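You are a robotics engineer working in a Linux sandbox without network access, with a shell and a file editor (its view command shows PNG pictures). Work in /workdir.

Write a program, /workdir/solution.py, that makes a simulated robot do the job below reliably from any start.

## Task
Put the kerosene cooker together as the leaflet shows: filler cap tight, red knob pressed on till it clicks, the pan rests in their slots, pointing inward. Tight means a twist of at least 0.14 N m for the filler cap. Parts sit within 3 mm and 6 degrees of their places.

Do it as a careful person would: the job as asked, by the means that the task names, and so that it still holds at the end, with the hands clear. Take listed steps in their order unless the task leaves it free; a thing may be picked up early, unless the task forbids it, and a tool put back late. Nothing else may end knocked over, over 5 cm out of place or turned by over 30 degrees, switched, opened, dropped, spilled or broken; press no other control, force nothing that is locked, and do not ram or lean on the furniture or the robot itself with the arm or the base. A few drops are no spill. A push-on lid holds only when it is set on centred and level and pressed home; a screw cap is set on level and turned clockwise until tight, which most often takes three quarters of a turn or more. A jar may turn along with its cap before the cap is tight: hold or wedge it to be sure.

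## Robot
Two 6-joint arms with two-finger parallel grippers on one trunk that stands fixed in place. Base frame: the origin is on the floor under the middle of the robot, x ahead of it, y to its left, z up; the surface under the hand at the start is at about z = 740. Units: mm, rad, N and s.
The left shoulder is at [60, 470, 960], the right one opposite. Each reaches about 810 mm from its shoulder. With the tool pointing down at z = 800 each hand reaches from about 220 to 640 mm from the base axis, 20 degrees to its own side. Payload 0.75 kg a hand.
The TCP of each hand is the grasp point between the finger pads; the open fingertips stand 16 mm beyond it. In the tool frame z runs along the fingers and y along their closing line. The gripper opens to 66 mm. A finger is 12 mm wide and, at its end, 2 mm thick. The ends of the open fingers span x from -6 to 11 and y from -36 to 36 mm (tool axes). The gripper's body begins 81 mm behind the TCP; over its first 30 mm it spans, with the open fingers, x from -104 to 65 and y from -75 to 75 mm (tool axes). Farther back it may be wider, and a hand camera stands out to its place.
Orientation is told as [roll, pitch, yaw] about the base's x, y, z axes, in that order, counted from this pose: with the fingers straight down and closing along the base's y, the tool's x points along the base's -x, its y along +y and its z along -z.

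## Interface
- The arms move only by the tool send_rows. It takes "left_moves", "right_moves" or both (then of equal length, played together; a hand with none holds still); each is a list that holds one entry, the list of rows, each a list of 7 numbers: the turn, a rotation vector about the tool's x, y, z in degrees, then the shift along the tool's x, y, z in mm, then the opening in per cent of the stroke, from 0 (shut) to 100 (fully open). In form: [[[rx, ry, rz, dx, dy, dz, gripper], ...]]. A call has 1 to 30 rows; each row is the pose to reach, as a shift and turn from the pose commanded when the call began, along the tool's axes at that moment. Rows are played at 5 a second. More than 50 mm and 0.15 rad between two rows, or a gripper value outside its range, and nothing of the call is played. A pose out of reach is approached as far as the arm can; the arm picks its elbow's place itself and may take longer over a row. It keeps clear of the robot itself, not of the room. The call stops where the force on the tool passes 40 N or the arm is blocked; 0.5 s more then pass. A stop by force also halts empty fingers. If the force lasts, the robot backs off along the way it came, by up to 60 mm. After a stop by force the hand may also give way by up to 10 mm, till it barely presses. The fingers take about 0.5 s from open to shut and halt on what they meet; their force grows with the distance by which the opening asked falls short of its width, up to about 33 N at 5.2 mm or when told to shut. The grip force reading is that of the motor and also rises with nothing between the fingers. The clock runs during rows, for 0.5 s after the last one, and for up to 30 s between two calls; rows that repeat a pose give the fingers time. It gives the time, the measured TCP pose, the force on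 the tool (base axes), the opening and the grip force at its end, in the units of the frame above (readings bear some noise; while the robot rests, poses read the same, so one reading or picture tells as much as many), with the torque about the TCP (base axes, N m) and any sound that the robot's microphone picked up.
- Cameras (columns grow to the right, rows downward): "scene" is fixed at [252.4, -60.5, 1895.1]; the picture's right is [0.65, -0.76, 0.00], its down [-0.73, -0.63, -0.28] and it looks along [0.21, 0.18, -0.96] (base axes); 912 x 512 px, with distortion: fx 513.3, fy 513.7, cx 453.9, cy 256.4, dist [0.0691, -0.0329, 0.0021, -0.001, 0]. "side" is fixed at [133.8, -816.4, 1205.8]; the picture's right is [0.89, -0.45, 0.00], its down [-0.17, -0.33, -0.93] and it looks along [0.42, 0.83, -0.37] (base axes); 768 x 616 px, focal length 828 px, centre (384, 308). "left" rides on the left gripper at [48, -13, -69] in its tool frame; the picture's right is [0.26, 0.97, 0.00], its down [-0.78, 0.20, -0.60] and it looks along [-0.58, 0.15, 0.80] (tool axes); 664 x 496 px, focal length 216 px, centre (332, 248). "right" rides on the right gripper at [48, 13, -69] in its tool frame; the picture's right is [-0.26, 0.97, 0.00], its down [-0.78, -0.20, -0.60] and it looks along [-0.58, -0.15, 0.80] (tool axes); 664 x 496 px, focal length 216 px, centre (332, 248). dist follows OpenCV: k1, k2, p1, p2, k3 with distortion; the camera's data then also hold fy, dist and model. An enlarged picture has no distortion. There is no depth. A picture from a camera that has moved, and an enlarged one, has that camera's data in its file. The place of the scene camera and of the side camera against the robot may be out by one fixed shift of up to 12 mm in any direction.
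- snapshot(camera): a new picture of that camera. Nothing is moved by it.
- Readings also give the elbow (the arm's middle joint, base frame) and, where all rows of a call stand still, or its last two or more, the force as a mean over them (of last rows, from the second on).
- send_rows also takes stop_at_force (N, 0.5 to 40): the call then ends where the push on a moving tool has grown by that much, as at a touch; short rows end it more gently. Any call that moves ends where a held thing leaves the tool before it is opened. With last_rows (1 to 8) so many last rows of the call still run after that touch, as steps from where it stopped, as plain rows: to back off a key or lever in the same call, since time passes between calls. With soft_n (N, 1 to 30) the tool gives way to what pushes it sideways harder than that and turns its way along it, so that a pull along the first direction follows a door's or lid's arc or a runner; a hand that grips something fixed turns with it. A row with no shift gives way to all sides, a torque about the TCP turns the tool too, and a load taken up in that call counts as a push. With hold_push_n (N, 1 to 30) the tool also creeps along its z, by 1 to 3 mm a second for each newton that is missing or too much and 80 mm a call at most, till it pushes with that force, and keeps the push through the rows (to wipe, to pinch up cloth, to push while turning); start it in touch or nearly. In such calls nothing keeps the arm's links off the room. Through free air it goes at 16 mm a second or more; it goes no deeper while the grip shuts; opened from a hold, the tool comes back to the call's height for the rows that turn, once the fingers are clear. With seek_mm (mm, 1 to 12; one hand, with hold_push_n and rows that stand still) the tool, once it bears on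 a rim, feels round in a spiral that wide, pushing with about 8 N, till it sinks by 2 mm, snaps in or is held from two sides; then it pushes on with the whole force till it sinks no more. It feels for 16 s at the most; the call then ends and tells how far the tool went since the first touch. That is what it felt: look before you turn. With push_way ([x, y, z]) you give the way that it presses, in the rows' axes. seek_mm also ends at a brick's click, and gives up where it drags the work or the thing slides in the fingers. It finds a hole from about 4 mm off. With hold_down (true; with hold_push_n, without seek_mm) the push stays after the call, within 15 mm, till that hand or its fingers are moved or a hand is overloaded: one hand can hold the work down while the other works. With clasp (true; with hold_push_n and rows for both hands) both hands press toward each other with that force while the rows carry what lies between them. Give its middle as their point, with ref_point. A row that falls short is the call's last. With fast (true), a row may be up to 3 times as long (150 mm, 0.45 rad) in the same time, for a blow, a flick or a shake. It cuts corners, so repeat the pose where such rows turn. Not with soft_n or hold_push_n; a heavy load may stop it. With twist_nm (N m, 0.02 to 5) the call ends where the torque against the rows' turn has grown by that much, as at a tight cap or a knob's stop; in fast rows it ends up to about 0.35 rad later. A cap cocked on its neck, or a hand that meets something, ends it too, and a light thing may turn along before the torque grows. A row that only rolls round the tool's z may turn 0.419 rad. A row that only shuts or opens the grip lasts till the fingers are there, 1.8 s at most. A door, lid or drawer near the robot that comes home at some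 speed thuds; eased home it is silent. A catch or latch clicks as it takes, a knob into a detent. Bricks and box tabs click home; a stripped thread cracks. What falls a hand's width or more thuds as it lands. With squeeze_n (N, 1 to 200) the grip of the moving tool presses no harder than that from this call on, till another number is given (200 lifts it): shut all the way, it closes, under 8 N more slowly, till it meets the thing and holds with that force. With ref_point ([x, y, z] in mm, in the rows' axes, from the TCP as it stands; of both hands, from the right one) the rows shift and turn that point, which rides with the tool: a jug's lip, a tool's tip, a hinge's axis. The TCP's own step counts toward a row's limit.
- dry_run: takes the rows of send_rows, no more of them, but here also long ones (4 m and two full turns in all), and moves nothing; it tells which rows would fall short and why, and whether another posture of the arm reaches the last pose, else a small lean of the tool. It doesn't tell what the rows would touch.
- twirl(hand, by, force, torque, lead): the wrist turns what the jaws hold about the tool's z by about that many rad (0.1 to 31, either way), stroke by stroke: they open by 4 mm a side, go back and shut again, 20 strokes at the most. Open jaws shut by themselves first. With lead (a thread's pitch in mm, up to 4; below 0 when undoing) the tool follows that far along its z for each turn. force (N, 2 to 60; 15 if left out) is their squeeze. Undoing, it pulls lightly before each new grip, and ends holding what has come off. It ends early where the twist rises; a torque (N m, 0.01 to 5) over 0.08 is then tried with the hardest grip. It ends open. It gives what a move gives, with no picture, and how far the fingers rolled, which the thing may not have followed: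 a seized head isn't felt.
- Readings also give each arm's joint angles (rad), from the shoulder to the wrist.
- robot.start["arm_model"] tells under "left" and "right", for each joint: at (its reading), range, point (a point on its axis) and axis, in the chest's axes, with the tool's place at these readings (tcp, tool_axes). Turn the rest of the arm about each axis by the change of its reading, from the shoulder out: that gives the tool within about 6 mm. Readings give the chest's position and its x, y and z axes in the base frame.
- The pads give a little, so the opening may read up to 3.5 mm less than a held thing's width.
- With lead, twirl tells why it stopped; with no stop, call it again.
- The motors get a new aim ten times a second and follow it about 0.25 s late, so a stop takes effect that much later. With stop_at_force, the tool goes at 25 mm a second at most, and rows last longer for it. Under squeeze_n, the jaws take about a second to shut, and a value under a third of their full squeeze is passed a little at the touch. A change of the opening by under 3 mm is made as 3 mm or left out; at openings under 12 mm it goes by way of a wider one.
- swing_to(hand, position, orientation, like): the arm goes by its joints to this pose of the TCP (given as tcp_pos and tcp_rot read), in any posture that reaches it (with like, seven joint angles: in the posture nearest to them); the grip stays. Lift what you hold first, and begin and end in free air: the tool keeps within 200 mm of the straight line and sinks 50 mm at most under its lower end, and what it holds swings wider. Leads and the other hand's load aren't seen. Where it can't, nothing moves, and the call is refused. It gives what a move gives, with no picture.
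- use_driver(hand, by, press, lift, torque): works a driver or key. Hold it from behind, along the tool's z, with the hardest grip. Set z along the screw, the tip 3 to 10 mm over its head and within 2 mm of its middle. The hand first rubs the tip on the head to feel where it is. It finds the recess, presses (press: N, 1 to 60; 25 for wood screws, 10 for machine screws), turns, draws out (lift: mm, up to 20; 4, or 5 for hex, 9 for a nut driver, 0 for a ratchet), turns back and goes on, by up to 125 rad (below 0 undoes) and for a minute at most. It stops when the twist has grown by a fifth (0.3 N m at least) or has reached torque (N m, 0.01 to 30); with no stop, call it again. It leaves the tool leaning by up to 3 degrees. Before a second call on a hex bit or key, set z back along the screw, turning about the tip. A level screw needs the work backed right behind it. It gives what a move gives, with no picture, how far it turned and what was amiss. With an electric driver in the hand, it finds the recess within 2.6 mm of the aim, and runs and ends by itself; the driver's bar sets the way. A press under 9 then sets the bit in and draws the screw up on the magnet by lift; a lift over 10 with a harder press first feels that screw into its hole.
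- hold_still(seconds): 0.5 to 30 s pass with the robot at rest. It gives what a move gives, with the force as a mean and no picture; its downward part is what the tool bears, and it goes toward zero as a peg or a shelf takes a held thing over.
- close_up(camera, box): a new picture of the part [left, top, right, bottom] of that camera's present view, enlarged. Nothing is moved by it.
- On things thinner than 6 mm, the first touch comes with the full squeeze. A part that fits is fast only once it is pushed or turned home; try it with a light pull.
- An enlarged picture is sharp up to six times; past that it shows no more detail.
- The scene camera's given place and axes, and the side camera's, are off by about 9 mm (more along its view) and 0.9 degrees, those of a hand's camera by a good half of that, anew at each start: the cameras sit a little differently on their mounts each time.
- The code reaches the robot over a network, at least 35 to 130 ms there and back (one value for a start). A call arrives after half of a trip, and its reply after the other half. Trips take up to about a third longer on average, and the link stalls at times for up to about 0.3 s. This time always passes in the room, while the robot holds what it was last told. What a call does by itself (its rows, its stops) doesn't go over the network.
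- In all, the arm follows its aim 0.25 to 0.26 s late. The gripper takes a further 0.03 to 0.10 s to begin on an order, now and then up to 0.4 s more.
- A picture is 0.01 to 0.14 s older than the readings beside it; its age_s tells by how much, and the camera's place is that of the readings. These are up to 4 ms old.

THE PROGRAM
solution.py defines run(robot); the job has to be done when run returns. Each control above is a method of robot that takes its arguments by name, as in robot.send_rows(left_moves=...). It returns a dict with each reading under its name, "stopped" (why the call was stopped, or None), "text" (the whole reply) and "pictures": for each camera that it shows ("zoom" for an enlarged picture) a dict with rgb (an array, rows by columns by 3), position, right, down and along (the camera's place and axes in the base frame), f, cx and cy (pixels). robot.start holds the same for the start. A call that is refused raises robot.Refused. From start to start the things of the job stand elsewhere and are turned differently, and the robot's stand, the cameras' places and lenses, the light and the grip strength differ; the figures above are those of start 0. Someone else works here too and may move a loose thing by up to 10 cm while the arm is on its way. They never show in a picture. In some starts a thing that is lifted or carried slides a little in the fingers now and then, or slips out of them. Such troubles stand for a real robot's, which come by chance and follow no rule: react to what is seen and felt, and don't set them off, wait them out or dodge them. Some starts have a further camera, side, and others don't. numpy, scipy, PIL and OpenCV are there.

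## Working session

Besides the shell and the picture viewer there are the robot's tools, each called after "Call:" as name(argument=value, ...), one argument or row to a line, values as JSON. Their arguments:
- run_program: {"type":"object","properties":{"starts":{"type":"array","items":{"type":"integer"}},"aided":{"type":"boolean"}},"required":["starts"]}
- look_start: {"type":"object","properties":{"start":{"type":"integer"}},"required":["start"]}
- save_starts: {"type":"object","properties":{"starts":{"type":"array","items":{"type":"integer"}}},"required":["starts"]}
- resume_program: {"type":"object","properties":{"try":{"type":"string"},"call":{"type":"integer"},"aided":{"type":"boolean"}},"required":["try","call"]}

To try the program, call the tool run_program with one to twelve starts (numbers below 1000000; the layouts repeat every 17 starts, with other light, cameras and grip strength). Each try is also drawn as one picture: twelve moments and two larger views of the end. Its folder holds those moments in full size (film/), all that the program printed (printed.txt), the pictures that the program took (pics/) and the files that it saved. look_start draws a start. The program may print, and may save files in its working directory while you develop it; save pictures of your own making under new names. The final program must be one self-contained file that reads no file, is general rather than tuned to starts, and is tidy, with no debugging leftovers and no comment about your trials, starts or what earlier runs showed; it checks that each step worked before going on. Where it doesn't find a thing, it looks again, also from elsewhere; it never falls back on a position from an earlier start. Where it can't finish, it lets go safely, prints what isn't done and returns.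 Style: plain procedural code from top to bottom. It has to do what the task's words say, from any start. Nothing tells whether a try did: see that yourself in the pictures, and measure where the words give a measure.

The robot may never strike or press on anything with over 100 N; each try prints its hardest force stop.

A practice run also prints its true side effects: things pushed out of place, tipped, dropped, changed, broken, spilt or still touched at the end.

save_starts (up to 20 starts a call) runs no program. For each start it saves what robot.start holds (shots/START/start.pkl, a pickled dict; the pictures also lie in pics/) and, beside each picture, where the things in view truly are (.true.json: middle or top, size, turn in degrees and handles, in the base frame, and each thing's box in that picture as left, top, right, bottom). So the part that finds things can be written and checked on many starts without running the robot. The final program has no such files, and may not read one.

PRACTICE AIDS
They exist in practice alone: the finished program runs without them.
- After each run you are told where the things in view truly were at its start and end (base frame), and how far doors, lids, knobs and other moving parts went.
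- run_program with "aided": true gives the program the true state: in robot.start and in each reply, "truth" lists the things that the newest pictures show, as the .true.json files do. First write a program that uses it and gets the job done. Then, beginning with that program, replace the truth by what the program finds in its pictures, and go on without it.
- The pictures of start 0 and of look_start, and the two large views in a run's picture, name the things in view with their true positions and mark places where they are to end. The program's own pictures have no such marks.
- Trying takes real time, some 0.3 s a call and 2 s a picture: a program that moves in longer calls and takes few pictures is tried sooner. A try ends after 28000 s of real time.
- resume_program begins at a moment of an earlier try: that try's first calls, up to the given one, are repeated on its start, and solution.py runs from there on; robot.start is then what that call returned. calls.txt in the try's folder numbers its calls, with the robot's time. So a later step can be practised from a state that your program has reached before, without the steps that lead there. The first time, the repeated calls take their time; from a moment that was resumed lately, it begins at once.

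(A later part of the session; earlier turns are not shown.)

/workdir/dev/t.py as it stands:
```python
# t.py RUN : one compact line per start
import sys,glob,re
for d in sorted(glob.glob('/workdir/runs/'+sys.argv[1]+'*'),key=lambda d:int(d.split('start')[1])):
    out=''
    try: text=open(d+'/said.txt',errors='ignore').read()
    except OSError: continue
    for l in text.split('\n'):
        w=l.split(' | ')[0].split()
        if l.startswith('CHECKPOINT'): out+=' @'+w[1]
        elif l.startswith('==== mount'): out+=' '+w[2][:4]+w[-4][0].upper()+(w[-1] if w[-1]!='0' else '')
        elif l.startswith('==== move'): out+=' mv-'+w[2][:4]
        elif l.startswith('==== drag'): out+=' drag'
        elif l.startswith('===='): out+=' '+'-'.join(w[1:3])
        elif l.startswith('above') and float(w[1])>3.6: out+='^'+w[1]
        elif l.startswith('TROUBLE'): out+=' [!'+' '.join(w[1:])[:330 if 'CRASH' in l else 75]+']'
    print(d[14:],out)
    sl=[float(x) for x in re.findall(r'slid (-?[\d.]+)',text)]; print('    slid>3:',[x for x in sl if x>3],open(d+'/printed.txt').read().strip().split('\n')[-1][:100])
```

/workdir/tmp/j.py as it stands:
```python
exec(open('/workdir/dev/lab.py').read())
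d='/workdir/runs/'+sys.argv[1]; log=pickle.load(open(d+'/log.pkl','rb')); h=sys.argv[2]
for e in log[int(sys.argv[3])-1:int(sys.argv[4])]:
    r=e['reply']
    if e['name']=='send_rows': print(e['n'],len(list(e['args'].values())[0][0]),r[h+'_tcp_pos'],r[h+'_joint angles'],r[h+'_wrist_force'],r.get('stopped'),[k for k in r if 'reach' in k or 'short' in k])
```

```bash
cd /workdir; python3 dev/t.py 040; for s in 91 93 94 88 87; do echo == $s; grep -n "TROUBLE\|CHECKPOINT\|====" runs/040_start$s/said.txt | cut -c1-150 | tail -32; done
```

```text
040_start83  @0 @27 capR @155 knobR16 @205 narrR16 @251 spreR16 @288 wideR32 @342 drumR24 @399 mv-rest drag @470 ringL @511 restL @560 restL @605 restL24
    slid>3: [3.8, 3.9] 
040_start85  @0 @24 mv-wide drag @101 mv-knob mv-rest drag @223 drag @250 capR @385 knobR @448 narrR @488 spreR40 @531 wideR @572 drumR32 @627 mv-rest drag @712 ringL @757 restL8 @794 restL @834 restL16 [!854 the rest 3 slides in the fingers] @854 mv-rest @891 restL16
    slid>3: [3.4, 5.0] Setback with the rest 3: the rest 3 slides in the fingers.
040_start86  @0 @25 drag @45 drag @73 capR @193 knobR @246 narrR @291 spreR8 @330 wideR32 @388 drumR24 @450 drag @483 drag @505 ringL @559 ringL^4.3 @603 restL8 @646 restL24 @698 restL24
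    slid>3: [] 
040_start87  @0 @36 drag @62 capR @189 knobR16^8.3^4.3 @277 narrR8 [!282 the narrow sleeve is not where it was] @282 @293 narrR8 @343 spreR16 @375 wideR16 @422 drumR16 @481 drag @505 drag @535 mv-rest mv-rest drag @660 ringL @712 restL @754 restL8 @794 restL8
    slid>3: [] Setback with the narrow sleeve: the narrow sleeve is not where it was.
040_start88  @0 @32 drag @63 mv-cap @104 capR [!120 the tank is not where it was] @120 mv-cap @150 drag @178 capR [!197 the right arm stopped: stopped in row 2 (right hand): the held thing le] @197 @209 capR @339 knobR32 @393 narrR16 @437 spreR16 @466 wideR16 @510 drumR16 @564 drag @590 drag @618 drag @636 drag @654 drag @693 ringL^5.8 @751 ringR @796 restL @849 restL32 @899 restL32 [!916 the left arm stopped: stopped in row 4 (left hand): the held thing left] @916 @938 restL32
    slid>3: [] Setback with the rest 3: the left arm stopped: stopped in row 4 (left hand): the held thing left the
040_start89  @0 @22 drag @45 mv-wide drag @113 capR @247 knobR8 @303 narrR @343 spreR @378 wideR8 @417 drumR @464 drag @498 ringL @554 restL @596 restL @640 restL24
    slid>3: [] 
040_start90  @0 @26 drag @48 drag @72 capR @198 knobR @258 narrR8 @295 spreR16 @337 wideR24 @385 drumR24 [!402 the right arm stopped: stopped in row 4 (right hand): the held thing le] @402 @420 drumR24 @484 mv-rest drag @555 ringL @602 restL8 @648 restL @686 restL24
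    slid>3: [] Setback with the drum: the right arm stopped: stopped in row 4 (right hand): the held thing left the
040_start91  @0 @39 drag @60 capR @190 knobR8 @250 narrR48 @299 spreR8 @340 wideR @385 drumR @435 drag @464 mv-rest mv-rest drag @570 ringL @619 restL @661 restL8 @702 restL16^3.8^7.8^3.9^7.9^5.1 [!863 the rest 3 does not go down] @863 mv-rest @907 [!913 the rest 3 is not where it seemed to be] @913 @935 restL24
    slid>3: [] Setback with the rest 3: the rest 3 is not where it seemed to be.
040_start92  @0 @28 capR @164 knobR @217 narrR48 @268 spreR16 @311 wideR24 @369 drumR24 @422 mv-rest mv-rest drag @537 ringL @584 restL @635 restL @674 restL16
    slid>3: [] 
040_start93  @0 @32 drag @58 capR @187 knobR @246 narrR @290 spreR @332 wideR32 @381 drumR @434 drag @454 mv-rest drag @521 mv-rest drag @605 ringL @651 restL [!674 the left hand cannot reach its place] @674 mv-rest @708 [!714 the rest 1 is not where it seemed to be] @714 @728 [!734 the rest 1 is not where it seemed to be] @734 @748 restL @786 restL @827 restL8
    slid>3: [] Setback with the rest 1: the rest 1 is not where it seemed to be.
040_start94  @0 @26 mv-rest drag @95 drag @128 capR @255 knobR @306 narrR @351 spreR8 @391 wideR8 @430 drumR @485 drag @512 ringL @557 restL @607 restL [!637 the rest 2 is not seen in the fingers] @637 mv-rest @671 restL @716 restR
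    slid>3: [] Setback with the rest 2: the rest 2 is not seen in the fingers.
040_start95  @0 @29 mv-narr drag @100 capR @232 knobR @282 narrR @332 spreR @369 wideR24 @411 drumR @467 drag @511 ringL @560 restL @607 restL @652 restL24
    slid>3: [] 
== 91
48:CHECKPOINT 190 | 
50:==== mount knob right 2.4 tilt 8 | 
64:CHECKPOINT 250 | 
66:==== mount narrow sleeve right 6.0 tilt 48 | 
80:CHECKPOINT 299 | 
82:==== mount spreader right 3.0 tilt 8 | 
95:CHECKPOINT 340 | 
97:==== mount wide sleeve right 0.9 tilt 0 | 
112:CHECKPOINT 385 | 
114:==== mount drum right 2.3 tilt 0 | 
134:CHECKPOINT 435 | 
136:==== drag right (-29+27j) [ 369.4 -116. ] | 
147:CHECKPOINT 464 | 
152:==== move rest 1 rest left [480. 486.] 0.8 lean 0 tilt 0 | 
163:==== move rest 2 rest left [360. 246.] 1.2 lean 0 tilt 0 | 
171:==== drag left (4+160j) [383.3  39.3] | 
188:CHECKPOINT 570 | 
190:==== mount ring left 1.2 tilt 0 | 
205:CHECKPOINT 619 | 
206:==== mount rest 1 left 1.2 tilt 0 | 
221:CHECKPOINT 661 | 
222:==== mount rest 2 left 3.5 tilt 8 | 
235:CHECKPOINT 702 | 
239:==== mount rest 3 left 5.6 tilt 16 | 
264:TROUBLE 863 the rest 3 does not go down | 
265:CHECKPOINT 863 | 
266:==== move rest 3 rest left [520. 150.] 3.9 lean 0 tilt 12 | 
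277:CHECKPOINT 907 | 
281:TROUBLE 913 the rest 3 is not where it seemed to be | 
282:CHECKPOINT 913 | 
290:CHECKPOINT 935 | 
294:==== mount rest 3 left 3.4 tilt 24 | 
== 93
78:==== mount spreader right 1.2 tilt 0 | 
92:CHECKPOINT 332 | 
94:==== mount wide sleeve right 3.8 tilt 32 | 
108:CHECKPOINT 381 | 
110:==== mount drum right 2.0 tilt 0 | 
130:CHECKPOINT 434 | 
132:==== drag right (20+67j) [ 424.8 -110.4] | 
141:CHECKPOINT 454 | 
146:==== move rest 3 rest left [480. 390.] 0.5 lean 0 tilt 0 | 
154:==== drag right (-36+18j) [383.  -90.5] | 
165:CHECKPOINT 521 | 
170:==== move rest 2 rest left [480. 486.] 0.6 lean 0 tilt 0 | 
178:==== drag left (71+208j) [382.8  67.8] | 
198:CHECKPOINT 605 | 
200:==== mount ring left 1.3 tilt 0 | 
213:CHECKPOINT 651 | 
217:==== mount rest 1 left 1.6 tilt 0 | 
225:TROUBLE 674 the left hand cannot reach its place | 
226:CHECKPOINT 674 | 
227:==== move rest 1 rest left [360. 246.] 2.7 lean 0 tilt 1 | 
234:CHECKPOINT 708 | 
238:TROUBLE 714 the rest 1 is not where it seemed to be | 
239:CHECKPOINT 714 | 
243:CHECKPOINT 728 | 
247:TROUBLE 734 the rest 1 is not where it seemed to be | 
248:CHECKPOINT 734 | 
252:CHECKPOINT 748 | 
256:==== mount rest 1 left 2.1 tilt 0 | 
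269:CHECKPOINT 786 | 
270:==== mount rest 2 left 1.3 tilt 0 | 
283:CHECKPOINT 827 | 
284:==== mount rest 3 left 2.3 tilt 8 | 
== 94
7:CHECKPOINT 26 | 
12:==== move rest 3 rest right [ 480. -522.] 0.5 lean 0 tilt 0 | 
20:==== drag left (-87-50j) [435.1  18.5] | 
36:CHECKPOINT 95 | 
38:==== drag right (-49-120j) [369.4 -30.3] | 
50:CHECKPOINT 128 | 
52:==== mount cap right 2.8 tilt 0 | 
74:CHECKPOINT 255 | 
76:==== mount knob right 1.2 tilt 0 | 
89:CHECKPOINT 306 | 
91:==== mount narrow sleeve right 1.1 tilt 0 | 
104:CHECKPOINT 351 | 
106:==== mount spreader right 2.1 tilt 8 | 
120:CHECKPOINT 391 | 
122:==== mount wide sleeve right 1.7 tilt 8 | 
136:CHECKPOINT 430 | 
138:==== mount drum right 2.6 tilt 0 | 
159:CHECKPOINT 485 | 
161:==== drag left (-65+26j) [328.3  10.7] | 
171:CHECKPOINT 512 | 
173:==== mount ring left 1.1 tilt 0 | 
187:CHECKPOINT 557 | 
191:==== mount rest 1 left 2.1 tilt 0 | 
205:CHECKPOINT 607 | 
209:==== mount rest 2 left 1.9 tilt 0 | 
219:TROUBLE 637 the rest 2 is not seen in the fingers | 
220:CHECKPOINT 637 | 
221:==== move rest 2 rest left [280. 198.] 3.1 lean 0 tilt 5 | 
230:CHECKPOINT 671 | 
234:==== mount rest 2 left 2.3 tilt 0 | 
247:CHECKPOINT 716 | 
248:==== mount rest 3 right 2.2 tilt 0 | 
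== 88
121:CHECKPOINT 393 | 
123:==== mount narrow sleeve right 1.9 tilt 16 | 
136:CHECKPOINT 437 | 
138:==== mount spreader right 2.8 tilt 16 | 
151:CHECKPOINT 466 | 
153:==== mount wide sleeve right 2.8 tilt 16 | 
167:CHECKPOINT 510 | 
169:==== mount drum right 3.6 tilt 16 | 
189:CHECKPOINT 564 | 
191:==== drag right (-100-3j) [ 415.9 -122.7] | 
203:CHECKPOINT 590 | 
205:==== drag right (21+34j) [ 432.3 -119.2] | 
218:CHECKPOINT 618 | 
220:==== drag right (-40+5j) [ 401.9 -130.8] | 
228:CHECKPOINT 636 | 
230:==== drag right (-5-40j) [ 400.5 -163. ] | 
238:CHECKPOINT 654 | 
240:==== drag left (-12+160j) [385.7   2.4] | 
256:CHECKPOINT 693 | 
258:==== mount ring left 1.3 tilt 0 | 
272:CHECKPOINT 751 | 
273:==== mount ring right 1.8 tilt 0 | 
285:CHECKPOINT 796 | 
289:==== mount rest 1 left 1.7 tilt 0 | 
304:CHECKPOINT 849 | 
308:==== mount rest 2 left 4.3 tilt 32 | 
321:CHECKPOINT 899 | 
325:==== mount rest 3 left 5.1 tilt 32 | 
329:TROUBLE 916 the left arm stopped: stopped in row 4 (left hand): the held thing left the tool; the commanded pose is now the measured one | 
330:CHECKPOINT 916 | 
338:CHECKPOINT 938 | 
342:==== mount rest 3 left 5.1 tilt 32 | 
== 87
23:CHECKPOINT 62 | 
25:==== mount cap right 2.1 tilt 0 | 
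46:CHECKPOINT 189 | 
48:==== mount knob right 2.9 tilt 16 | 
67:CHECKPOINT 277 | 
69:==== mount narrow sleeve right 2.0 tilt 8 | 
72:TROUBLE 282 the narrow sleeve is not where it was | 
73:CHECKPOINT 282 | 
75:CHECKPOINT 293 | 
80:==== mount narrow sleeve right 2.0 tilt 8 | 
94:CHECKPOINT 343 | 
96:==== mount spreader right 2.9 tilt 16 | 
109:CHECKPOINT 375 | 
111:==== mount wide sleeve right 2.6 tilt 16 | 
126:CHECKPOINT 422 | 
128:==== mount drum right 3.3 tilt 16 | 
149:CHECKPOINT 481 | 
151:==== drag right (-47-88j) [ 479.2 -200.1] | 
162:CHECKPOINT 505 | 
164:==== drag right (-32+62j) [ 438.6 -126.5] | 
177:CHECKPOINT 535 | 
182:==== move rest 1 rest left [480. 486.] 0.4 lean 0 tilt 0 | 
195:==== move rest 2 rest left [440. 390.] 1.2 lean 0 tilt 0 | 
203:==== drag left (55+244j) [450.2 101.8] | 
225:CHECKPOINT 660 | 
227:==== mount ring left 1.3 tilt 0 | 
241:CHECKPOINT 712 | 
242:==== mount rest 1 left 1.2 tilt 0 | 
255:CHECKPOINT 754 | 
256:==== mount rest 2 left 2.7 tilt 8 | 
269:CHECKPOINT 794 | 
273:==== mount rest 3 left 3.4 tilt 8 | 
```

```bash
cd /workdir; sed -n 236,281p runs/040_start91/said.txt | cut -c1-420; echo; sed -n 213,256p runs/040_start93/said.txt | cut -c1-420
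```

```text
look 705 | tank 10 0.42 275 [-0.  -0.  -0.1 -0.2  0.4 -0.1] | 
look 708 | tank 10 0.00 0 [0. 0. 0. 0. 0. 0.] | 
INSPECT rest 3 rest 0.69 [  0.   -0.  -30.7   0.   -2.1  -0.5] lean 0 [('rest', 1, 136), ('rest', 0, 130), ('rest', 11, 126), ('rest', 10, 114)] | 
==== mount rest 3 left 5.6 tilt 16 | 
look 711 | tank 10 0.00 0 [0. 0. 0. 0. 0. 0.] | rest 3 1 0.51 338 [-0.1 -0.1 -0.4 -2.3 -0.4  0.1] | 
look 713 | tank 10 0.00 0 [0. 0. 0. 0. 0. 0.] | rest 3 1 0.61 386 [-0.5 -0.2 -1.2 -0.1  1.1  0.5] | miss [-0.5  1.2 -0.8] 1.1 | 
look 717 | tank 10 0.00 0 [0. 0. 0. 0. 0. 0.] | rest 3 1 0.72 421 [ 0.3 -0.1  1.5 -1.5  0.7  2.4] | miss [ 1.   2.4 -1.5] 1.0 | 
look 719 | tank 10 0.00 0 [0. 0. 0. 0. 0. 0.] | rest 3 1 0.68 422 [ 0.  -0.1 -0.1 -0.2 -0.1  0.5] | miss [1.4 0.8 0.4] 0.3 | width 9.1 | 
look 722 | grip 0.79 0.79 [ 0.1 -2.6  0.   0.6  0.8 -1.8] | tank 10 0.00 0 [0. 0. 0. 0. 0. 0.] | 
look 724 | grip 0.76 0.82 [ 0.1 -2.   0.2 -0.6 -0.1 -1.1] | tank 10 0.00 0 [0. 0. 0. 0. 0. 0.] | slid -3.6 | 
look 726 | grip 0.73 0.66 [ 0.  -0.  -0.  -0.1  0.  -0. ] | tank 10 0.00 0 [0. 0. 0. 0. 0. 0.] | slid -3.6 | 
look 729 | grip 0.62 0.60 [ 0.  -0.3 -0.1  0.2  0.   0.1] | tank 7 0.42 1280 [ 0.1 -0.2 -0.1 -0.6 -1.4  0.3] | ring 3 0.63 2809 [ 0.2  0.5  0.6 -0.1 -0.6 -0.3] | 
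look 735 | grip 0.58 0.80 [ 0.6  0.3  1.   0.7 -1.  -2.7] | tank 7 0.41 1465 [ 0.   0.  -0.   0.6 -0.8  0.6] | ring 3 0.65 2943 [-0.1  0.1  0.  -0.3  0.3 -0.7] | miss [ 0.2 -1.5 -0.8] 1.4 | c [  0.2  -1.5 -23.8] -5.3 | c [  0.7   0.  -22.2] 1.3 | c [  0.2   0.5 -19.3] 0.3 | c [ -0.1   0.5 -16.5] -0.1 | c [ -0.2   0.2 -16.5] 0.8 | c [ -0.   -0.4 -14.2] 1.5 | c [ -0.3   1.4 -14.4] 1.4 | c [  0.1   0.5 -14.4] -2.0 | c [
look 761 | grip 0.74 0.73 [ 0.1  0.2  0.3 -0.   0.1 -0.1] | tank 7 0.48 1636 [ 0.  -0.  -0.  -0.1 -0.2  0.1] | ring 3 0.56 2748 [-0.3  0.4  0.1  0.6  1.6  0.2] | 
above 3.8 [([416.0, 71.0, 929.0], 18.0, 2, [911.0, 947.0]), ([318.0, 92.0, 929.0], 138.0, 2, [911.0, 947.0]), ([349.0, -4.0, 928.0], -102.0, 4, [908.0, 948.0])] | 
look 764 | grip 0.76 0.75 [ 0.1  0.   0.1  0.  -0.1  0.1] | tank 7 0.41 1401 [ 0.  -0.  -0.  -0.  -0.2  0.3] | ring 3 0.68 2995 [ 0.1 -0.2 -0.2  0.3 -1.  -1.3] | miss [-1.5  0.9 -1.5] 0.3 | 
look 766 | grip 0.77 0.79 [ 0.1 -0.  -0.   0.  -0.  -0. ] | tank 7 0.38 1483 [-0.  -0.   0.   0.   0.2  1. ] | ring 3 0.67 3004 [-0.  -0.   0.  -0.4 -0.3 -0.5] | miss [-0.8 -0.2 -0.5] 0.2 | c [ -0.8  -0.2 -23.5] 2.0 | c [  0.3  -1.1 -21.9] -1.7 | c [ -0.4  -0.2 -21.7] -0.8 | c [ -0.3  -0.1 -21. ] -4.1 | c [ -0.8   0.2 -20.3] 1.6 | c [ -0.5   0.1 -19.5] 0.9 | c [ -0.3  -0.1 -19.3] 0.6 | c [  1.4  -0.1 -16.5] -1.0 | c 
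look 789 | grip 0.75 0.75 [-0.   0.3  0.2 -0.1  0.1 -0. ] | tank 7 0.45 1677 [-0.  -0.   0.  -0.   0.   0.2] | ring 3 0.64 2845 [ 0.1  0.1  0.   0.1  0.2 -1. ] | 
above 7.8 [([416.0, 71.0, 926.0], 18.0, 0, [909.0, 944.0]), ([318.0, 92.0, 926.0], 138.0, 0, [909.0, 944.0]), ([349.0, -2.0, 933.0], -101.0, 5, [913.0, 953.0])] | 
look 792 | grip 0.76 0.79 [ 0.2  0.   0.1  0.1 -0.   0.1] | tank 7 0.38 1341 [ 0.  -0.  -0.   0.4 -0.2  0.8] | ring 3 0.67 2945 [ 0.1  0.2  0.2 -0.8 -0.1 -0.2] | miss [-0.8  0.2 -2.1] 0.5 | c [ -0.8   0.2 -25.1] 0.4 | c [  2.4   0.5 -24. ] -3.6 | c [  0.3  -0.3 -23.9] 0.1 | c [  0.5  -1.6 -20.8] -3.3 | c [ -0.7   0.1 -17.6] 0.8 | c [ -0.8   0.  -18.1] 0.2 | c [  0.3  -0.2 -14.2] 1.5 | c [  0.5  -0.2 -12.3] 2.4 | c [ 
look 816 | grip 0.79 0.80 [-0.2 -0.  -0.1 -0.1  0.   0. ] | tank 7 0.47 1557 [ 0.  -0.  -0.  -0.1 -0.1  0.2] | ring 3 0.65 2767 [ 0.   0.2 -0.2 -1.   0.1 -0.2] | 
above 3.9 [([415.0, 71.0, 927.0], 19.0, 0, [909.0, 944.0]), ([317.0, 91.0, 927.0], 139.0, 0, [909.0, 944.0]), ([349.0, -6.0, 929.0], -101.0, 4, [909.0, 949.0])] | 
look 818 | grip 0.78 0.77 [ 0.1  0.1 -0.1 -0.  -0.1 -0. ] | tank 7 0.36 1443 [ 0.  -0.  -0.   0.   0.   0.6] | ring 3 0.65 2950 [-0.   0.  -0.1  0.3 -0.2 -0.3] | miss [ 1.1  0.4 -0.9] 0.3 | c [  1.1   0.4 -23.9] -4.8 | c [  0.9   0.1 -21.8] 0.9 | c [  0.6   0.3 -19.4] 1.9 | c [  0.5   0.4 -16.8] 3.1 | c [  0.6   0.  -16.7] -0.6 | c [  0.5   0.2 -16.7] 1.8 | c [  0.3   0.4 -16.3] 2.7 | c [  0.4   0.  -16.1] -1.3 | c [
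look 840 | grip 0.80 0.77 [ 0.1  0.2  0.1 -0.   0.   0. ] | tank 7 0.49 1717 [ 0.2 -0.   0.  -0.1  0.4  0.6] | ring 3 0.63 2832 [-0.   0.1 -0.1 -0.3  0.3 -1. ] | 
above 7.9 [([416.0, 72.0, 926.0], 19.0, 0, [909.0, 944.0]), ([318.0, 91.0, 926.0], 139.0, 0, [909.0, 944.0]), ([350.0, -4.0, 933.0], -101.0, 5, [913.0, 953.0])] | 
look 843 | grip 0.76 0.72 [ 0.1 -0.   0.   0.   0.  -0. ] | tank 7 0.41 1594 [-0.   0.  -0.   0.3 -0.1  0.6] | ring 3 0.68 2941 [-0.2  0.1 -0.2  0.1  0.2 -0.5] | miss [-0.1  0.4 -0.7] 0.5 | c [ -0.1   0.4 -23.7] -0.7 | c [  0.3   0.  -21.5] 1.5 | c [  0.7   0.2 -19.6] 0.6 | c [  0.5   0.9 -18.2] 2.4 | c [ -0.   -0.3 -18. ] -0.6 | c [ -0.5  -0.2 -16.7] -2.0 | c [ -0.6   0.2 -16.2] 2.1 | c [ -0.3  -0.3 -13.6] 2.9 | c [
look 863 | grip 0.73 0.74 [-0.1 -0.  -0.1 -0.1 -0.   0. ] | tank 7 0.45 1677 [ 0.  -0.   0.  -0.  -0.1  0.4] | ring 3 0.60 2767 [-0.5 -0.4 -0.1  0.7 -0.2  0.2] | 
above 5.1 [([415.0, 72.0, 926.0], 18.0, 0, [909.0, 944.0]), ([317.0, 92.0, 926.0], 139.0, 0, [909.0, 944.0]), ([348.0, -4.0, 929.0], -100.0, 5, [909.0, 949.0])] | 
TROUBLE 863 the rest 3 does not go down | 
CHECKPOINT 863 | 
==== move rest 3 rest left [520. 150.] 3.9 lean 0 tilt 12 | 
look 866 | grip 0.50 0.66 [-1.2  2.5 -1.4  0.6  0.9  1.6] | tank 10 0.26 810 [ 0.2 -0.1  0.1  0.9 -1.  -2.2] | 
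look 868 | grip 0.63 0.67 [ 0.  -0.1  0.1 -0.   0.   0. ] | tank 10 0.20 540 [ 0.2 -0.2 -0.  -0.1  0.7 -2.5] | miss [ 0.5  2.1 -0.7] 0.5 | c [  0.5   2.1 -14.7] 3.0 | c [  1.2   1.6 -11.6] 2.6 | c [ -0.    2.1 -10.7] 3.2 | c [ 1.1  1.3 -7.9] 2.1 | c [ 1.7  0.8 -5.2] 2.4 | c [ 0.8  0.3 -4.8] 3.9 | c [ 0.2  0.7 -4.8] 5.0 | c [-0.4  1.1 -4.7] 4.0 | c [-0.5  1.2 -4.7] 5.5 | c [-1.4  1.4 -4.7] 4.5 | c [-1.5  1.3 -4.7] 6.0
look 885 | tank 10 0.26 415 [ 0.2  0.   0.1  0.4 -1.5 -1.5] | rest 3 1 0.53 356 [ 0.   0.   0.1 -0.6 -0.1  1.4] | 
tank 0.56 | 
look 901 | rest 3 1 0.62 86 [-0.  -0.1  0.  -0.3  0.1 -0.2] | tank 7 0.36 1477 [-0.   0.   0.2 -2.9 -3.1 -0.3] | measure 0.54 3077 [-0.7 -0.6 -0.8 -1.8 -0.4  1.6] | 
SEATED ring 1.5 [-0.7 -0.6 -0.8 -1.8 -0.4  1.6] | 
look 904 | tank 8 0.53 1406 [-0.1  0.  -0.2 -1.  -1.2 -0.2] | ring 2 0.56 2251 [ 0.1 -0.3 -1.   0.2 -0.7 -1.2] | measure 0.64 236 [ 0.1 -0.   1.2  0.   0.1  0.8] | 
SEATED rest 1 1.5 [ 0.1 -0.   1.2  0.   0.1  0.8] | 
look 907 | tank 8 0.48 1498 [-0.1  0.2 -0.   0.1 -0.5  0. ] | ring 2 0.54 3464 [-0.  -0.  -0.3  0.4 -0.7 -0.1] | measure 0.83 178 [ 0.3 -0.1  0.  -0.3 -0.4  1.1] | 
SEATED rest 2 1.5 [ 0.3 -0.1  0.  -0.3 -0.4  1.1] | 
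CHECKPOINT 907 | 
look 910 | tank 10 0.44 658 [ 0.1 -0.1 -0.   1.  -0.3 -1.2] | 
look 913 | tank 10 0.56 1478 [-0.3 -0.4  0.  -0.7 -0.8 -1.9] | 
INSPECT rest 3 rest 0.48 [ 0.   0.   1.  -1.5  0.6 -0.3] lean 0 [('rest', 0, 44), ('rest', 1, 33), ('rest', 11, 30), ('rest', 2, 5)] | 
TROUBLE 913 the rest 3 is not where it seemed to be | 

CHECKPOINT 651 | 
look 654 | tank 10 0.57 1765 [-0.1 -0.2  0.7 -3.   0.7 -0.7] | 
look 657 | tank 10 0.40 1261 [ 0.3 -0.   0.3 -0.2  1.9 -0.4] | 
INSPECT rest 1 rest 0.75 [ 0.  -0.  32.1 -0.8 -0.4 -0.8] lean 0 [('rest', 11, 147), ('rest', 1, 136), ('rest', 0, 135), ('rest', 3, 66)] | 
==== mount rest 1 left 1.6 tilt 0 | 
look 660 | tank 10 0.49 468 [ 0.3 -0.2 -0.2  0.1 -0.9 -0.2] | rest 1 1 0.65 328 [ 0.   0.   1.4  0.3 -0.1  0.3] | 
look 662 | tank 10 0.56 146 [-0.1  0.1 -0.   0.4  0.6  0.6] | rest 1 1 0.62 355 [-0.  -0.   0.1 -0.5 -0.8  0. ] | miss [ 0.8 -0.8 -0.4] 0.2 | 
look 664 | tank 10 0.78 20 [ 0.  0. -0. -0.  0. -0.] | rest 1 1 0.65 402 [-0.1 -0.   0.2 -0.4 -0.  -0.7] | miss [-0.4 -0.2  0.5] 0.3 | width 9.2 | 
look 667 | grip 0.82 0.84 [ 0.7 -0.6  0.6 -0.3  0.4  0.4] | tank 10 0.55 379 [-0.1  0.3 -0.1  0.3  0.9 -0.9] | 
look 669 | grip 0.84 0.86 [-0.1 -0.1  0.  -0.   0.   0.1] | tank 10 0.43 1207 [ 0.3 -0.   0.   0.4 -1.1  0.5] | slid -0.9 | 
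look 671 | grip 0.83 0.85 [-0.1 -0.1  0.  -0.   0.   0.1] | tank 10 0.51 2151 [-0.1  0.1  0.2 -0.5  0.2 -0.1] | slid -0.8 | 
look 674 | grip 0.44 0.35 [ 0.1 -0.  -0.   0.1  0.1 -0.1] | tank 9 0.45 2268 [-0.  -0.1  0.5 -1.8 -0.5  0.6] | ring 1 0.63 3232 [ 0.1  0.3 -0.3 -0.   0.6 -1.1] | 
TROUBLE 674 the left hand cannot reach its place | 
CHECKPOINT 674 | 
==== move rest 1 rest left [360. 246.] 2.7 lean 0 tilt 1 | 
look 678 | grip 0.80 0.83 [-0.1  0.1 -0.1 -0.1  0.  -0. ] | tank 10 0.28 1119 [-0.1 -0.1 -0.3 -1.6  2.3 -0.3] | 
look 680 | grip 0.79 0.79 [-0.1  0.1 -0.   0.  -0.  -0. ] | tank 10 0.23 688 [-0.1 -0.1 -0.2 -1.9  1.7  0.2] | miss [ 1.4  2.3 -0.8] 0.4 | c [  1.4   2.3 -14.8] 1.8 | c [  2.8   1.2 -12.8] 2.7 | c [  0.1   0.9 -11.1] 2.5 | c [ 1.5 -0.2 -8.2] 2.5 | c [ 1.5 -0.2 -5.1] 1.8 | c [ 0.4  0.4 -3.2] 2.7 | c [-0.9  1.6 -1.9] 4.7 | c [-1.1  1.7 -1.8] 7.3 | c [-1.2  1.7 -1.8] 8.7 | c [-1.2  1.6 -1.7] 8.8 | c [-1.1  1.6 -1.6] 10.
look 694 | tank 10 0.33 948 [-0.2 -0.  -0.2 -1.9  2.1 -1. ] | rest 1 1 0.60 366 [-0.1  0.1  1.   2.2 -1.9  1.1] | 
tank 0.43 | 
look 708 | rest 1 3 0.47 478 [0.2 0.  0.  0.3 0.1 0.5] | tank 7 0.42 1504 [ 0.   0.1 -0.  -3.6 -1.2 -0. ] | measure 0.69 3460 [ 0.2 -0.8  0.2 -0.4 -0.1  1.4] | 
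SEATED ring 1.5 [ 0.2 -0.8  0.2 -0.4 -0.1  1.4] | 
CHECKPOINT 708 | 
look 711 | tank 10 0.51 1954 [-0.   0.   0.3 -1.7  0.7 -1.3] | 
look 714 | tank 10 0.53 2044 [-0.2  0.2 -0.2 -0.3 -0.3 -0.8] | 
INSPECT rest 1 rest 0.49 [-0.  -0.   0.5  1.9  2.4 -0.3] lean 0 [('rest', 0, 62), ('rest', 11, 61), ('rest', 1, 58), ('rest', 2, 29)] | 
TROUBLE 714 the rest 1 is not where it seemed to be | 
CHECKPOINT 714 | 
tank 0.44 | rest 0.43 [361. 244.] | 
look 728 | rest 1 3 0.55 470 [ 0.  -0.1  0.1 -0.6  0.   0.2] | tank 7 0.46 1434 [ 0.   0.1 -0.1 -1.2 -2.1 -0.3] | measure 0.67 3468 [-0.1 -0.6  0.4  0.8  0.5  0.2] | 
SEATED ring 1.5 [-0.1 -0.6  0.4  0.8  0.5  0.2] | 
CHECKPOINT 728 | 
look 731 | tank 10 0.51 2089 [ 0.1  0.1  0.1 -1.8  1.4 -0.8] | 
look 734 | tank 10 0.51 1988 [-0.1  0.2 -0.1 -0.1 -0.1 -0.7] | 
INSPECT rest 1 rest 0.46 [-0.  -0.  29.7  0.4  1.7 -0.2] lean 0 [('rest', 11, 54), ('rest', 0, 48), ('rest', 1, 41), ('rest', 2, -18)] | 
TROUBLE 734 the rest 1 is not where it seemed to be | 
CHECKPOINT 734 | 
tank 0.42 | rest 0.44 [360. 245.] | 
look 748 | rest 1 3 0.56 469 [-0.  -0.1  0.  -0.4 -0.4  0.1] | tank 7 0.47 1526 [ 0.1  0.  -0.5 -0.5 -1.9 -0.7] | measure 0.67 3536 [ 0.  -0.6 -0.1 -0.2  0.1 -1. ] | 
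SEATED ring 1.5 [ 0.  -0.6 -0.1 -0.2  0.1 -1. ] | 
CHECKPOINT 748 | 
look 751 | tank 10 0.51 1995 [ 0.2 -0.1  0.1 -0.5  0.8 -0.3] | 
look 754 | tank 10 0.54 1827 [ 0.3  0.2 -0.2 -0.4  0.4 -0. ] | 
INSPECT rest 1 rest 0.60 [-0.   0.  30.   0.1 -1.1 -0.3] lean 0 [('rest', 11, 49), ('rest', 2, 47), ('rest', 0, 46), ('rest', 1, 43)] | 
==== mount rest 1 left 2.1 tilt 0 | 
```

```bash
cd /workdir; sed -n 205,221p runs/040_start94/said.txt | cut -c1-420; echo; sed -n 256,274p runs/040_start88/said.txt | cut -c1-420; cat dev/show.py tmp/tr.py
```

```text
CHECKPOINT 607 | 
look 611 | tank 10 0.61 1304 [ 0.   0.1  0.1 -1.6  0.4 -0.2] | 
look 614 | tank 10 0.75 167 [ 0.1 -0.  -0.1 -0.5 -0.4 -0.4] | 
INSPECT rest 2 rest 0.64 [ 0.   0.  31.7 -2.9  0.3 -0.6] lean 0 [('rest', 11, 93), ('rest', 0, 87), ('rest', 1, 82), ('rest', 5, 6)] | 
==== mount rest 2 left 1.9 tilt 0 | 
look 617 | tank 10 0.99 50 [ 0.1 -0.  -0.  -0.2 -0.2 -0.4] | rest 2 1 0.69 325 [ 0.  -0.   1.4  0.  -0.9  0.4] | 
look 619 | tank 10 0.00 0 [0. 0. 0. 0. 0. 0.] | rest 2 1 0.76 350 [-0.1  0.1  0.1 -0.1 -0.1  1.3] | miss [ 0.2  0.2 -1.3] 0.2 | 
look 621 | tank 10 0.00 0 [0. 0. 0. 0. 0. 0.] | rest 2 1 0.72 390 [-0.1  0.  -0.1 -0.1  0.  -0. ] | miss [ 0.5 -0.6  0.5] 0.2 | width 9.1 | 
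look 624 | grip 0.89 0.87 [-0.8 -0.5  0.4 -0.4  0.2  0.6] | tank 10 0.66 149 [ 0.   0.   0.   0.2  0.1 -0.2] | 
look 626 | grip 0.90 0.89 [-0.  -0.1 -0.  -0.   0.   0. ] | tank 10 0.62 627 [ 0.1 -0.1  0.1 -0.7 -0.2 -0.4] | slid -0.9 | 
look 628 | grip 0.90 0.87 [-0.  -0.1  0.1 -0.   0.   0.1] | tank 10 0.65 2041 [-0.1 -0.1  0.1  0.   1.3  1.2] | slid -0.8 | 
look 631 | grip 0.39 0.46 [ 0.5  2.  -2.2 -0.  -1.3 -6.5] | tank 8 0.62 1724 [-0.1 -0.1 -0.   0.1 -0.8  0.5] | ring 2 0.76 3227 [ 0.3  0.2 -0.1 -0.6  0.5 -0.6] | 
look 635 | grip 0.30 0.46 [-0.4  3.6 -1.1 -0.6 -1.3 -7.6] | tank 8 0.53 1918 [ 0.  -0.   0.   0.1 -0.1 -0.5] | ring 2 0.81 2956 [ 0.   0.2 -0.1 -0.2  0.4  0.3] | miss [-1.3 -0.9 -5.2] 3.8 | 
look 637 | grip 0.17 0.27 [  0.5   3.8   1.1  -1.8   1.7 -14.4] | 
TROUBLE 637 the rest 2 is not seen in the fingers | 
CHECKPOINT 637 | 
==== move rest 2 rest left [280. 198.] 3.1 lean 0 tilt 5 | 

CHECKPOINT 693 | 
drag total 1.9 14 | 
==== mount ring left 1.3 tilt 0 | 
look 697 | tank 10 0.00 0 [0. 0. 0. 0. 0. 0.] | ring 1 0.82 4266 [ 0.6  0.8 -0.7 -1.5 -0.1  1.2] | 
look 699 | tank 10 0.00 0 [0. 0. 0. 0. 0. 0.] | ring 1 0.81 4206 [ 0.2  0.1 -0.1 -0.2  0.2 -0.4] | miss [-0.8  2.1 -0.4] 0.3 | 
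look 702 | tank 10 0.00 0 [0. 0. 0. 0. 0. 0.] | ring 1 0.81 3899 [-0.  -0.1  0.1 -0.   0.2  0.2] | miss [-0.2  1.  -0. ] 0.1 | width 47.9 | 
look 705 | grip 0.77 0.77 [-0.1 -0.1  0.1  0.6  0.3 -0.2] | tank 10 0.00 0 [0. 0. 0. 0. 0. 0.] | 
look 707 | grip 0.86 0.85 [ 0.1 -0.  -0.   0.   0.   0.1] | tank 10 0.50 16 [ 0.   0.1 -0.2  1.2 -0.4 -0.1] | slid -0.2 | 
look 709 | grip 0.81 0.81 [ 0. -0.  0.  0.  0.  0.] | tank 10 0.73 105 [ 0.1  0.1 -0.2  1.1 -0.8 -0.3] | slid -0.2 | 
look 711 | grip 0.81 0.81 [-0.  0. -0.  0. -0. -0.] | rest 1 3 0.82 276 [ 0.2  0.1 -0.1  0.4 -0.5  1.1] | tank 7 0.78 952 [-0.2 -0.1  1.5  6.1 -0.3  2.1] | 
look 714 | grip 0.82 0.82 [-0.  0. -0.  0. -0. -0.] | rest 1 3 0.73 312 [-0.1 -0.1  0.  -0.8  0.4 -0. ] | tank 7 0.50 1320 [-0.1  0.1 -0.   0.  -1.6  0.4] | miss [ 0.8 -1.4 -3.4] 0.5 | 
look 717 | grip 0.84 0.84 [ 0. -0.  0.  0.  0.  0.] | rest 1 3 0.69 306 [-0.  -0.  -0.1 -0.1  0.4  0.2] | tank 7 0.46 1352 [ 0.1  0.  -0.1  1.2  1.  -0.6] | miss [-0.2  1.1  0.9] 0.3 | c [ -0.2   1.1 -20.1] -4.7 | c [ -0.5   1.3 -18.7] -1.5 | c [ -0.5   1.4 -17.1] -1.2 | c [  0.4  -1.  -15.3] -4.4 | c [ -1.4   0.9 -15.6] -0.6 | c [ -1.6   0.5 -15.6] -3.0 | c [  0.1   0.4 -14.3] -1.1 | c [  0.4   0.2 -12.6] 0.4 | c [-
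look 747 | grip 0.70 0.81 [ 2.6 -1.4  0.3  0.3  0.1 -1.2] | rest 1 3 0.75 286 [ 0.  -0.   0.  -0.6  0.1  0.2] | tank 7 0.47 1327 [-0.2  0.1  0.1 -0.4 -1.8  0.2] | 
above 5.8 [([357.0, -11.0, 917.0], -127.0, 3, [903.0, 931.0])] | 
look 751 | rest 1 3 0.82 349 [ 0.1 -0.  -0.1  0.  -0.1  0.4] | tank 7 0.45 1362 [ 0.1  0.   0.2  0.9  1.6 -0.4] | measure 0.77 4233 [-0.4  0.1  0.3 -1.9  1.3  2.5] | 
SEATED ring 1 [-0.4  0.1  0.3 -1.9  1.3  2.5] | 
CHECKPOINT 751 | 
==== mount ring right 1.8 tilt 0 | 
look 756 | tank 10 0.51 1597 [-0.2  0.4  0.1  3.6  2.6  2.2] | ring 1 0.83 3848 [ 0.  -0.8  0.4  0.9 -1.5  1.6] | 
# show.py run n1 n2 ... : hand pictures of these calls with the believed shapes drawn in
exec(open('/workdir/dev/lab.py').read())
d=glob.glob('/workdir/runs/'+sys.argv[1])[0]; log=loadrun(d); looks=pickle.load(open(d+'/looks.pkl','rb')); ims=[]
crop='-c' in sys.argv; raw='-r' in sys.argv
for n in [int(a) for a in sys.argv[2:] if a[0]!='-']:
    e=log[n-1]; p=loadpic(e['file']); L=looks.get(n); k=2 if crop else 1
    B=[]
    if L:
        B=[(SHAPES[a],L['view']@T) for a,T in L['things']]+[(FINGERS[s],L['mount']@shift(0,s*L['width']/2)) for s in(-1,1)]
        if L['held']: B.append((SHAPES[L['held'][0]],L['mount']@L['held'][1]))
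    im=draw(p,B,k=k) if B and not raw else cv2.resize((255*(p['rgb'][:,:,::-1]/255.)**.65).astype(np.uint8),None,fx=k,fy=k,interpolation=cv2.INTER_CUBIC)
    im=im[250:746,332:996].copy() if crop else cv2.resize(im,(664,496)); cv2.putText(im,str(n),(5,20),0,.7,(0,0,255),2); ims.append(im)
c=min(len(ims),3)
while len(ims)%c: ims.append(0*ims[0])
cv2.imwrite('/workdir/tmp/m.png',np.vstack([np.hstack(ims[i:i+c]) for i in range(0,len(ims),c)]))
import pickle,sys
L=pickle.load(open('/workdir/runs/'+sys.argv[1]+'/log.pkl','rb')); words=sys.argv[2].split(',')
for n in map(int,sys.argv[3:]):
    out=[]
    for w in words:
        t=[e for e in L[:n] if any(w in x['name'] for x in e['reply'].get('truth') or [])]
        if t: out+=[(t[-1]['n'],w,[round(v) for v in x['centre']],x['yaw'],x['tilt']) for x in t[-1]['reply']['truth'] if w in x['name']]
    print(n,out)
```

```bash
cd /workdir; python3 tmp/j.py 040_start93 left 670 675; python3 tmp/tr.py 040_start94 rest 628 631 635 637;  python3 tmp/j.py 040_start94 left 626 637; python3 dev/show.py 040_start94 628 631 635 -c; cp tmp/m.png tmp/m1.png;  python3 dev/show.py 040_start94 628 631 635 -c -r; python3 -c "
import cv2,numpy as np
cv2.imwrite('/workdir/tmp/m.png',np.vstack([cv2.imread('/workdir/tmp/m1.png'),cv2.imread('/workdir/tmp/m.png')]))"
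```

```text
670 3 [324.0, 321.4, 965.1] [0.504, -0.15, 0.0, 2.065, 0.014, 1.196, 0.028] [-1.1, -0.5, -5.9] None []
672 30 [326.5, 198.7, 995.9] [0.803, 0.075, 0.0, 1.695, -0.016, 1.349, -1.703] [-6.5, 6.9, -4.1] None []
673 21 [293.8, 109.6, 991.8] [1.009, 0.225, 0.0, 1.506, -0.03, 1.368, -2.922] [-1.6, 1.1, -1.9] None []
675 1 [294.3, 109.1, 991.8] [1.009, 0.225, 0.0, 1.506, -0.031, 1.365, -2.922] [6.0, -7.7, 0.7] None []
628 [(628, 'rest', [281, 303, 956], -23.0, 1), (628, 'rest', [482, -537, 757], 180.0, 0), (628, 'rest', [377, 56, 926], 61.0, 0)]
631 [(631, 'rest', [294, 6, 986], -178.0, 2), (631, 'rest', [482, -537, 757], 180.0, 0), (631, 'rest', [377, 56, 926], 61.0, 0)]
635 [(635, 'rest', [290, 2, 941], 179.0, 1), (635, 'rest', [482, -537, 757], 180.0, 0), (635, 'rest', [377, 56, 926], 61.0, 0)]
637 [(637, 'rest', [290, 1, 937], 178.0, 4), (637, 'rest', [482, -537, 757], 180.0, 0), (637, 'rest', [377, 56, 926], 61.0, 0)]
627 3 [290.7, 298.6, 966.2] [0.641, -0.19, 0.0, 2.101, -0.002, 1.216, 0.302] [-0.4, -0.1, -4.9] None []
629 30 [307.4, 54.2, 1007.1] [1.056, 0.454, 0.0, 1.108, -0.054, 1.587, -1.464] [-4.5, 8.0, -3.2] None []
630 8 [283.5, 2.5, 995.0] [1.15, 0.604, 0.0, 0.895, -0.063, 1.644, -1.897] [-4.2, 9.9, -3.7] None []
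632 3 [280.4, -2.4, 953.6] [1.145, 0.627, 0.0, 0.995, -0.026, 1.532, -1.95] [-0.8, -1.9, 3.1] None []
633 1 [280.3, -1.4, 949.5] [1.143, 0.627, 0.0, 1.007, -0.026, 1.524, -1.95] [6.2, -13.7, 0.3] None []
634 1 [280.4, -0.9, 949.8] [1.143, 0.623, 0.0, 1.011, -0.026, 1.522, -1.95] [6.3, -15.7, 0.7] None []
636 1 [281.2, -1.4, 946.6] [1.122, 0.654, 0.0, 0.969, 0.026, 1.56, -1.99] [-6.5, 13.1, -3.6] None []
```

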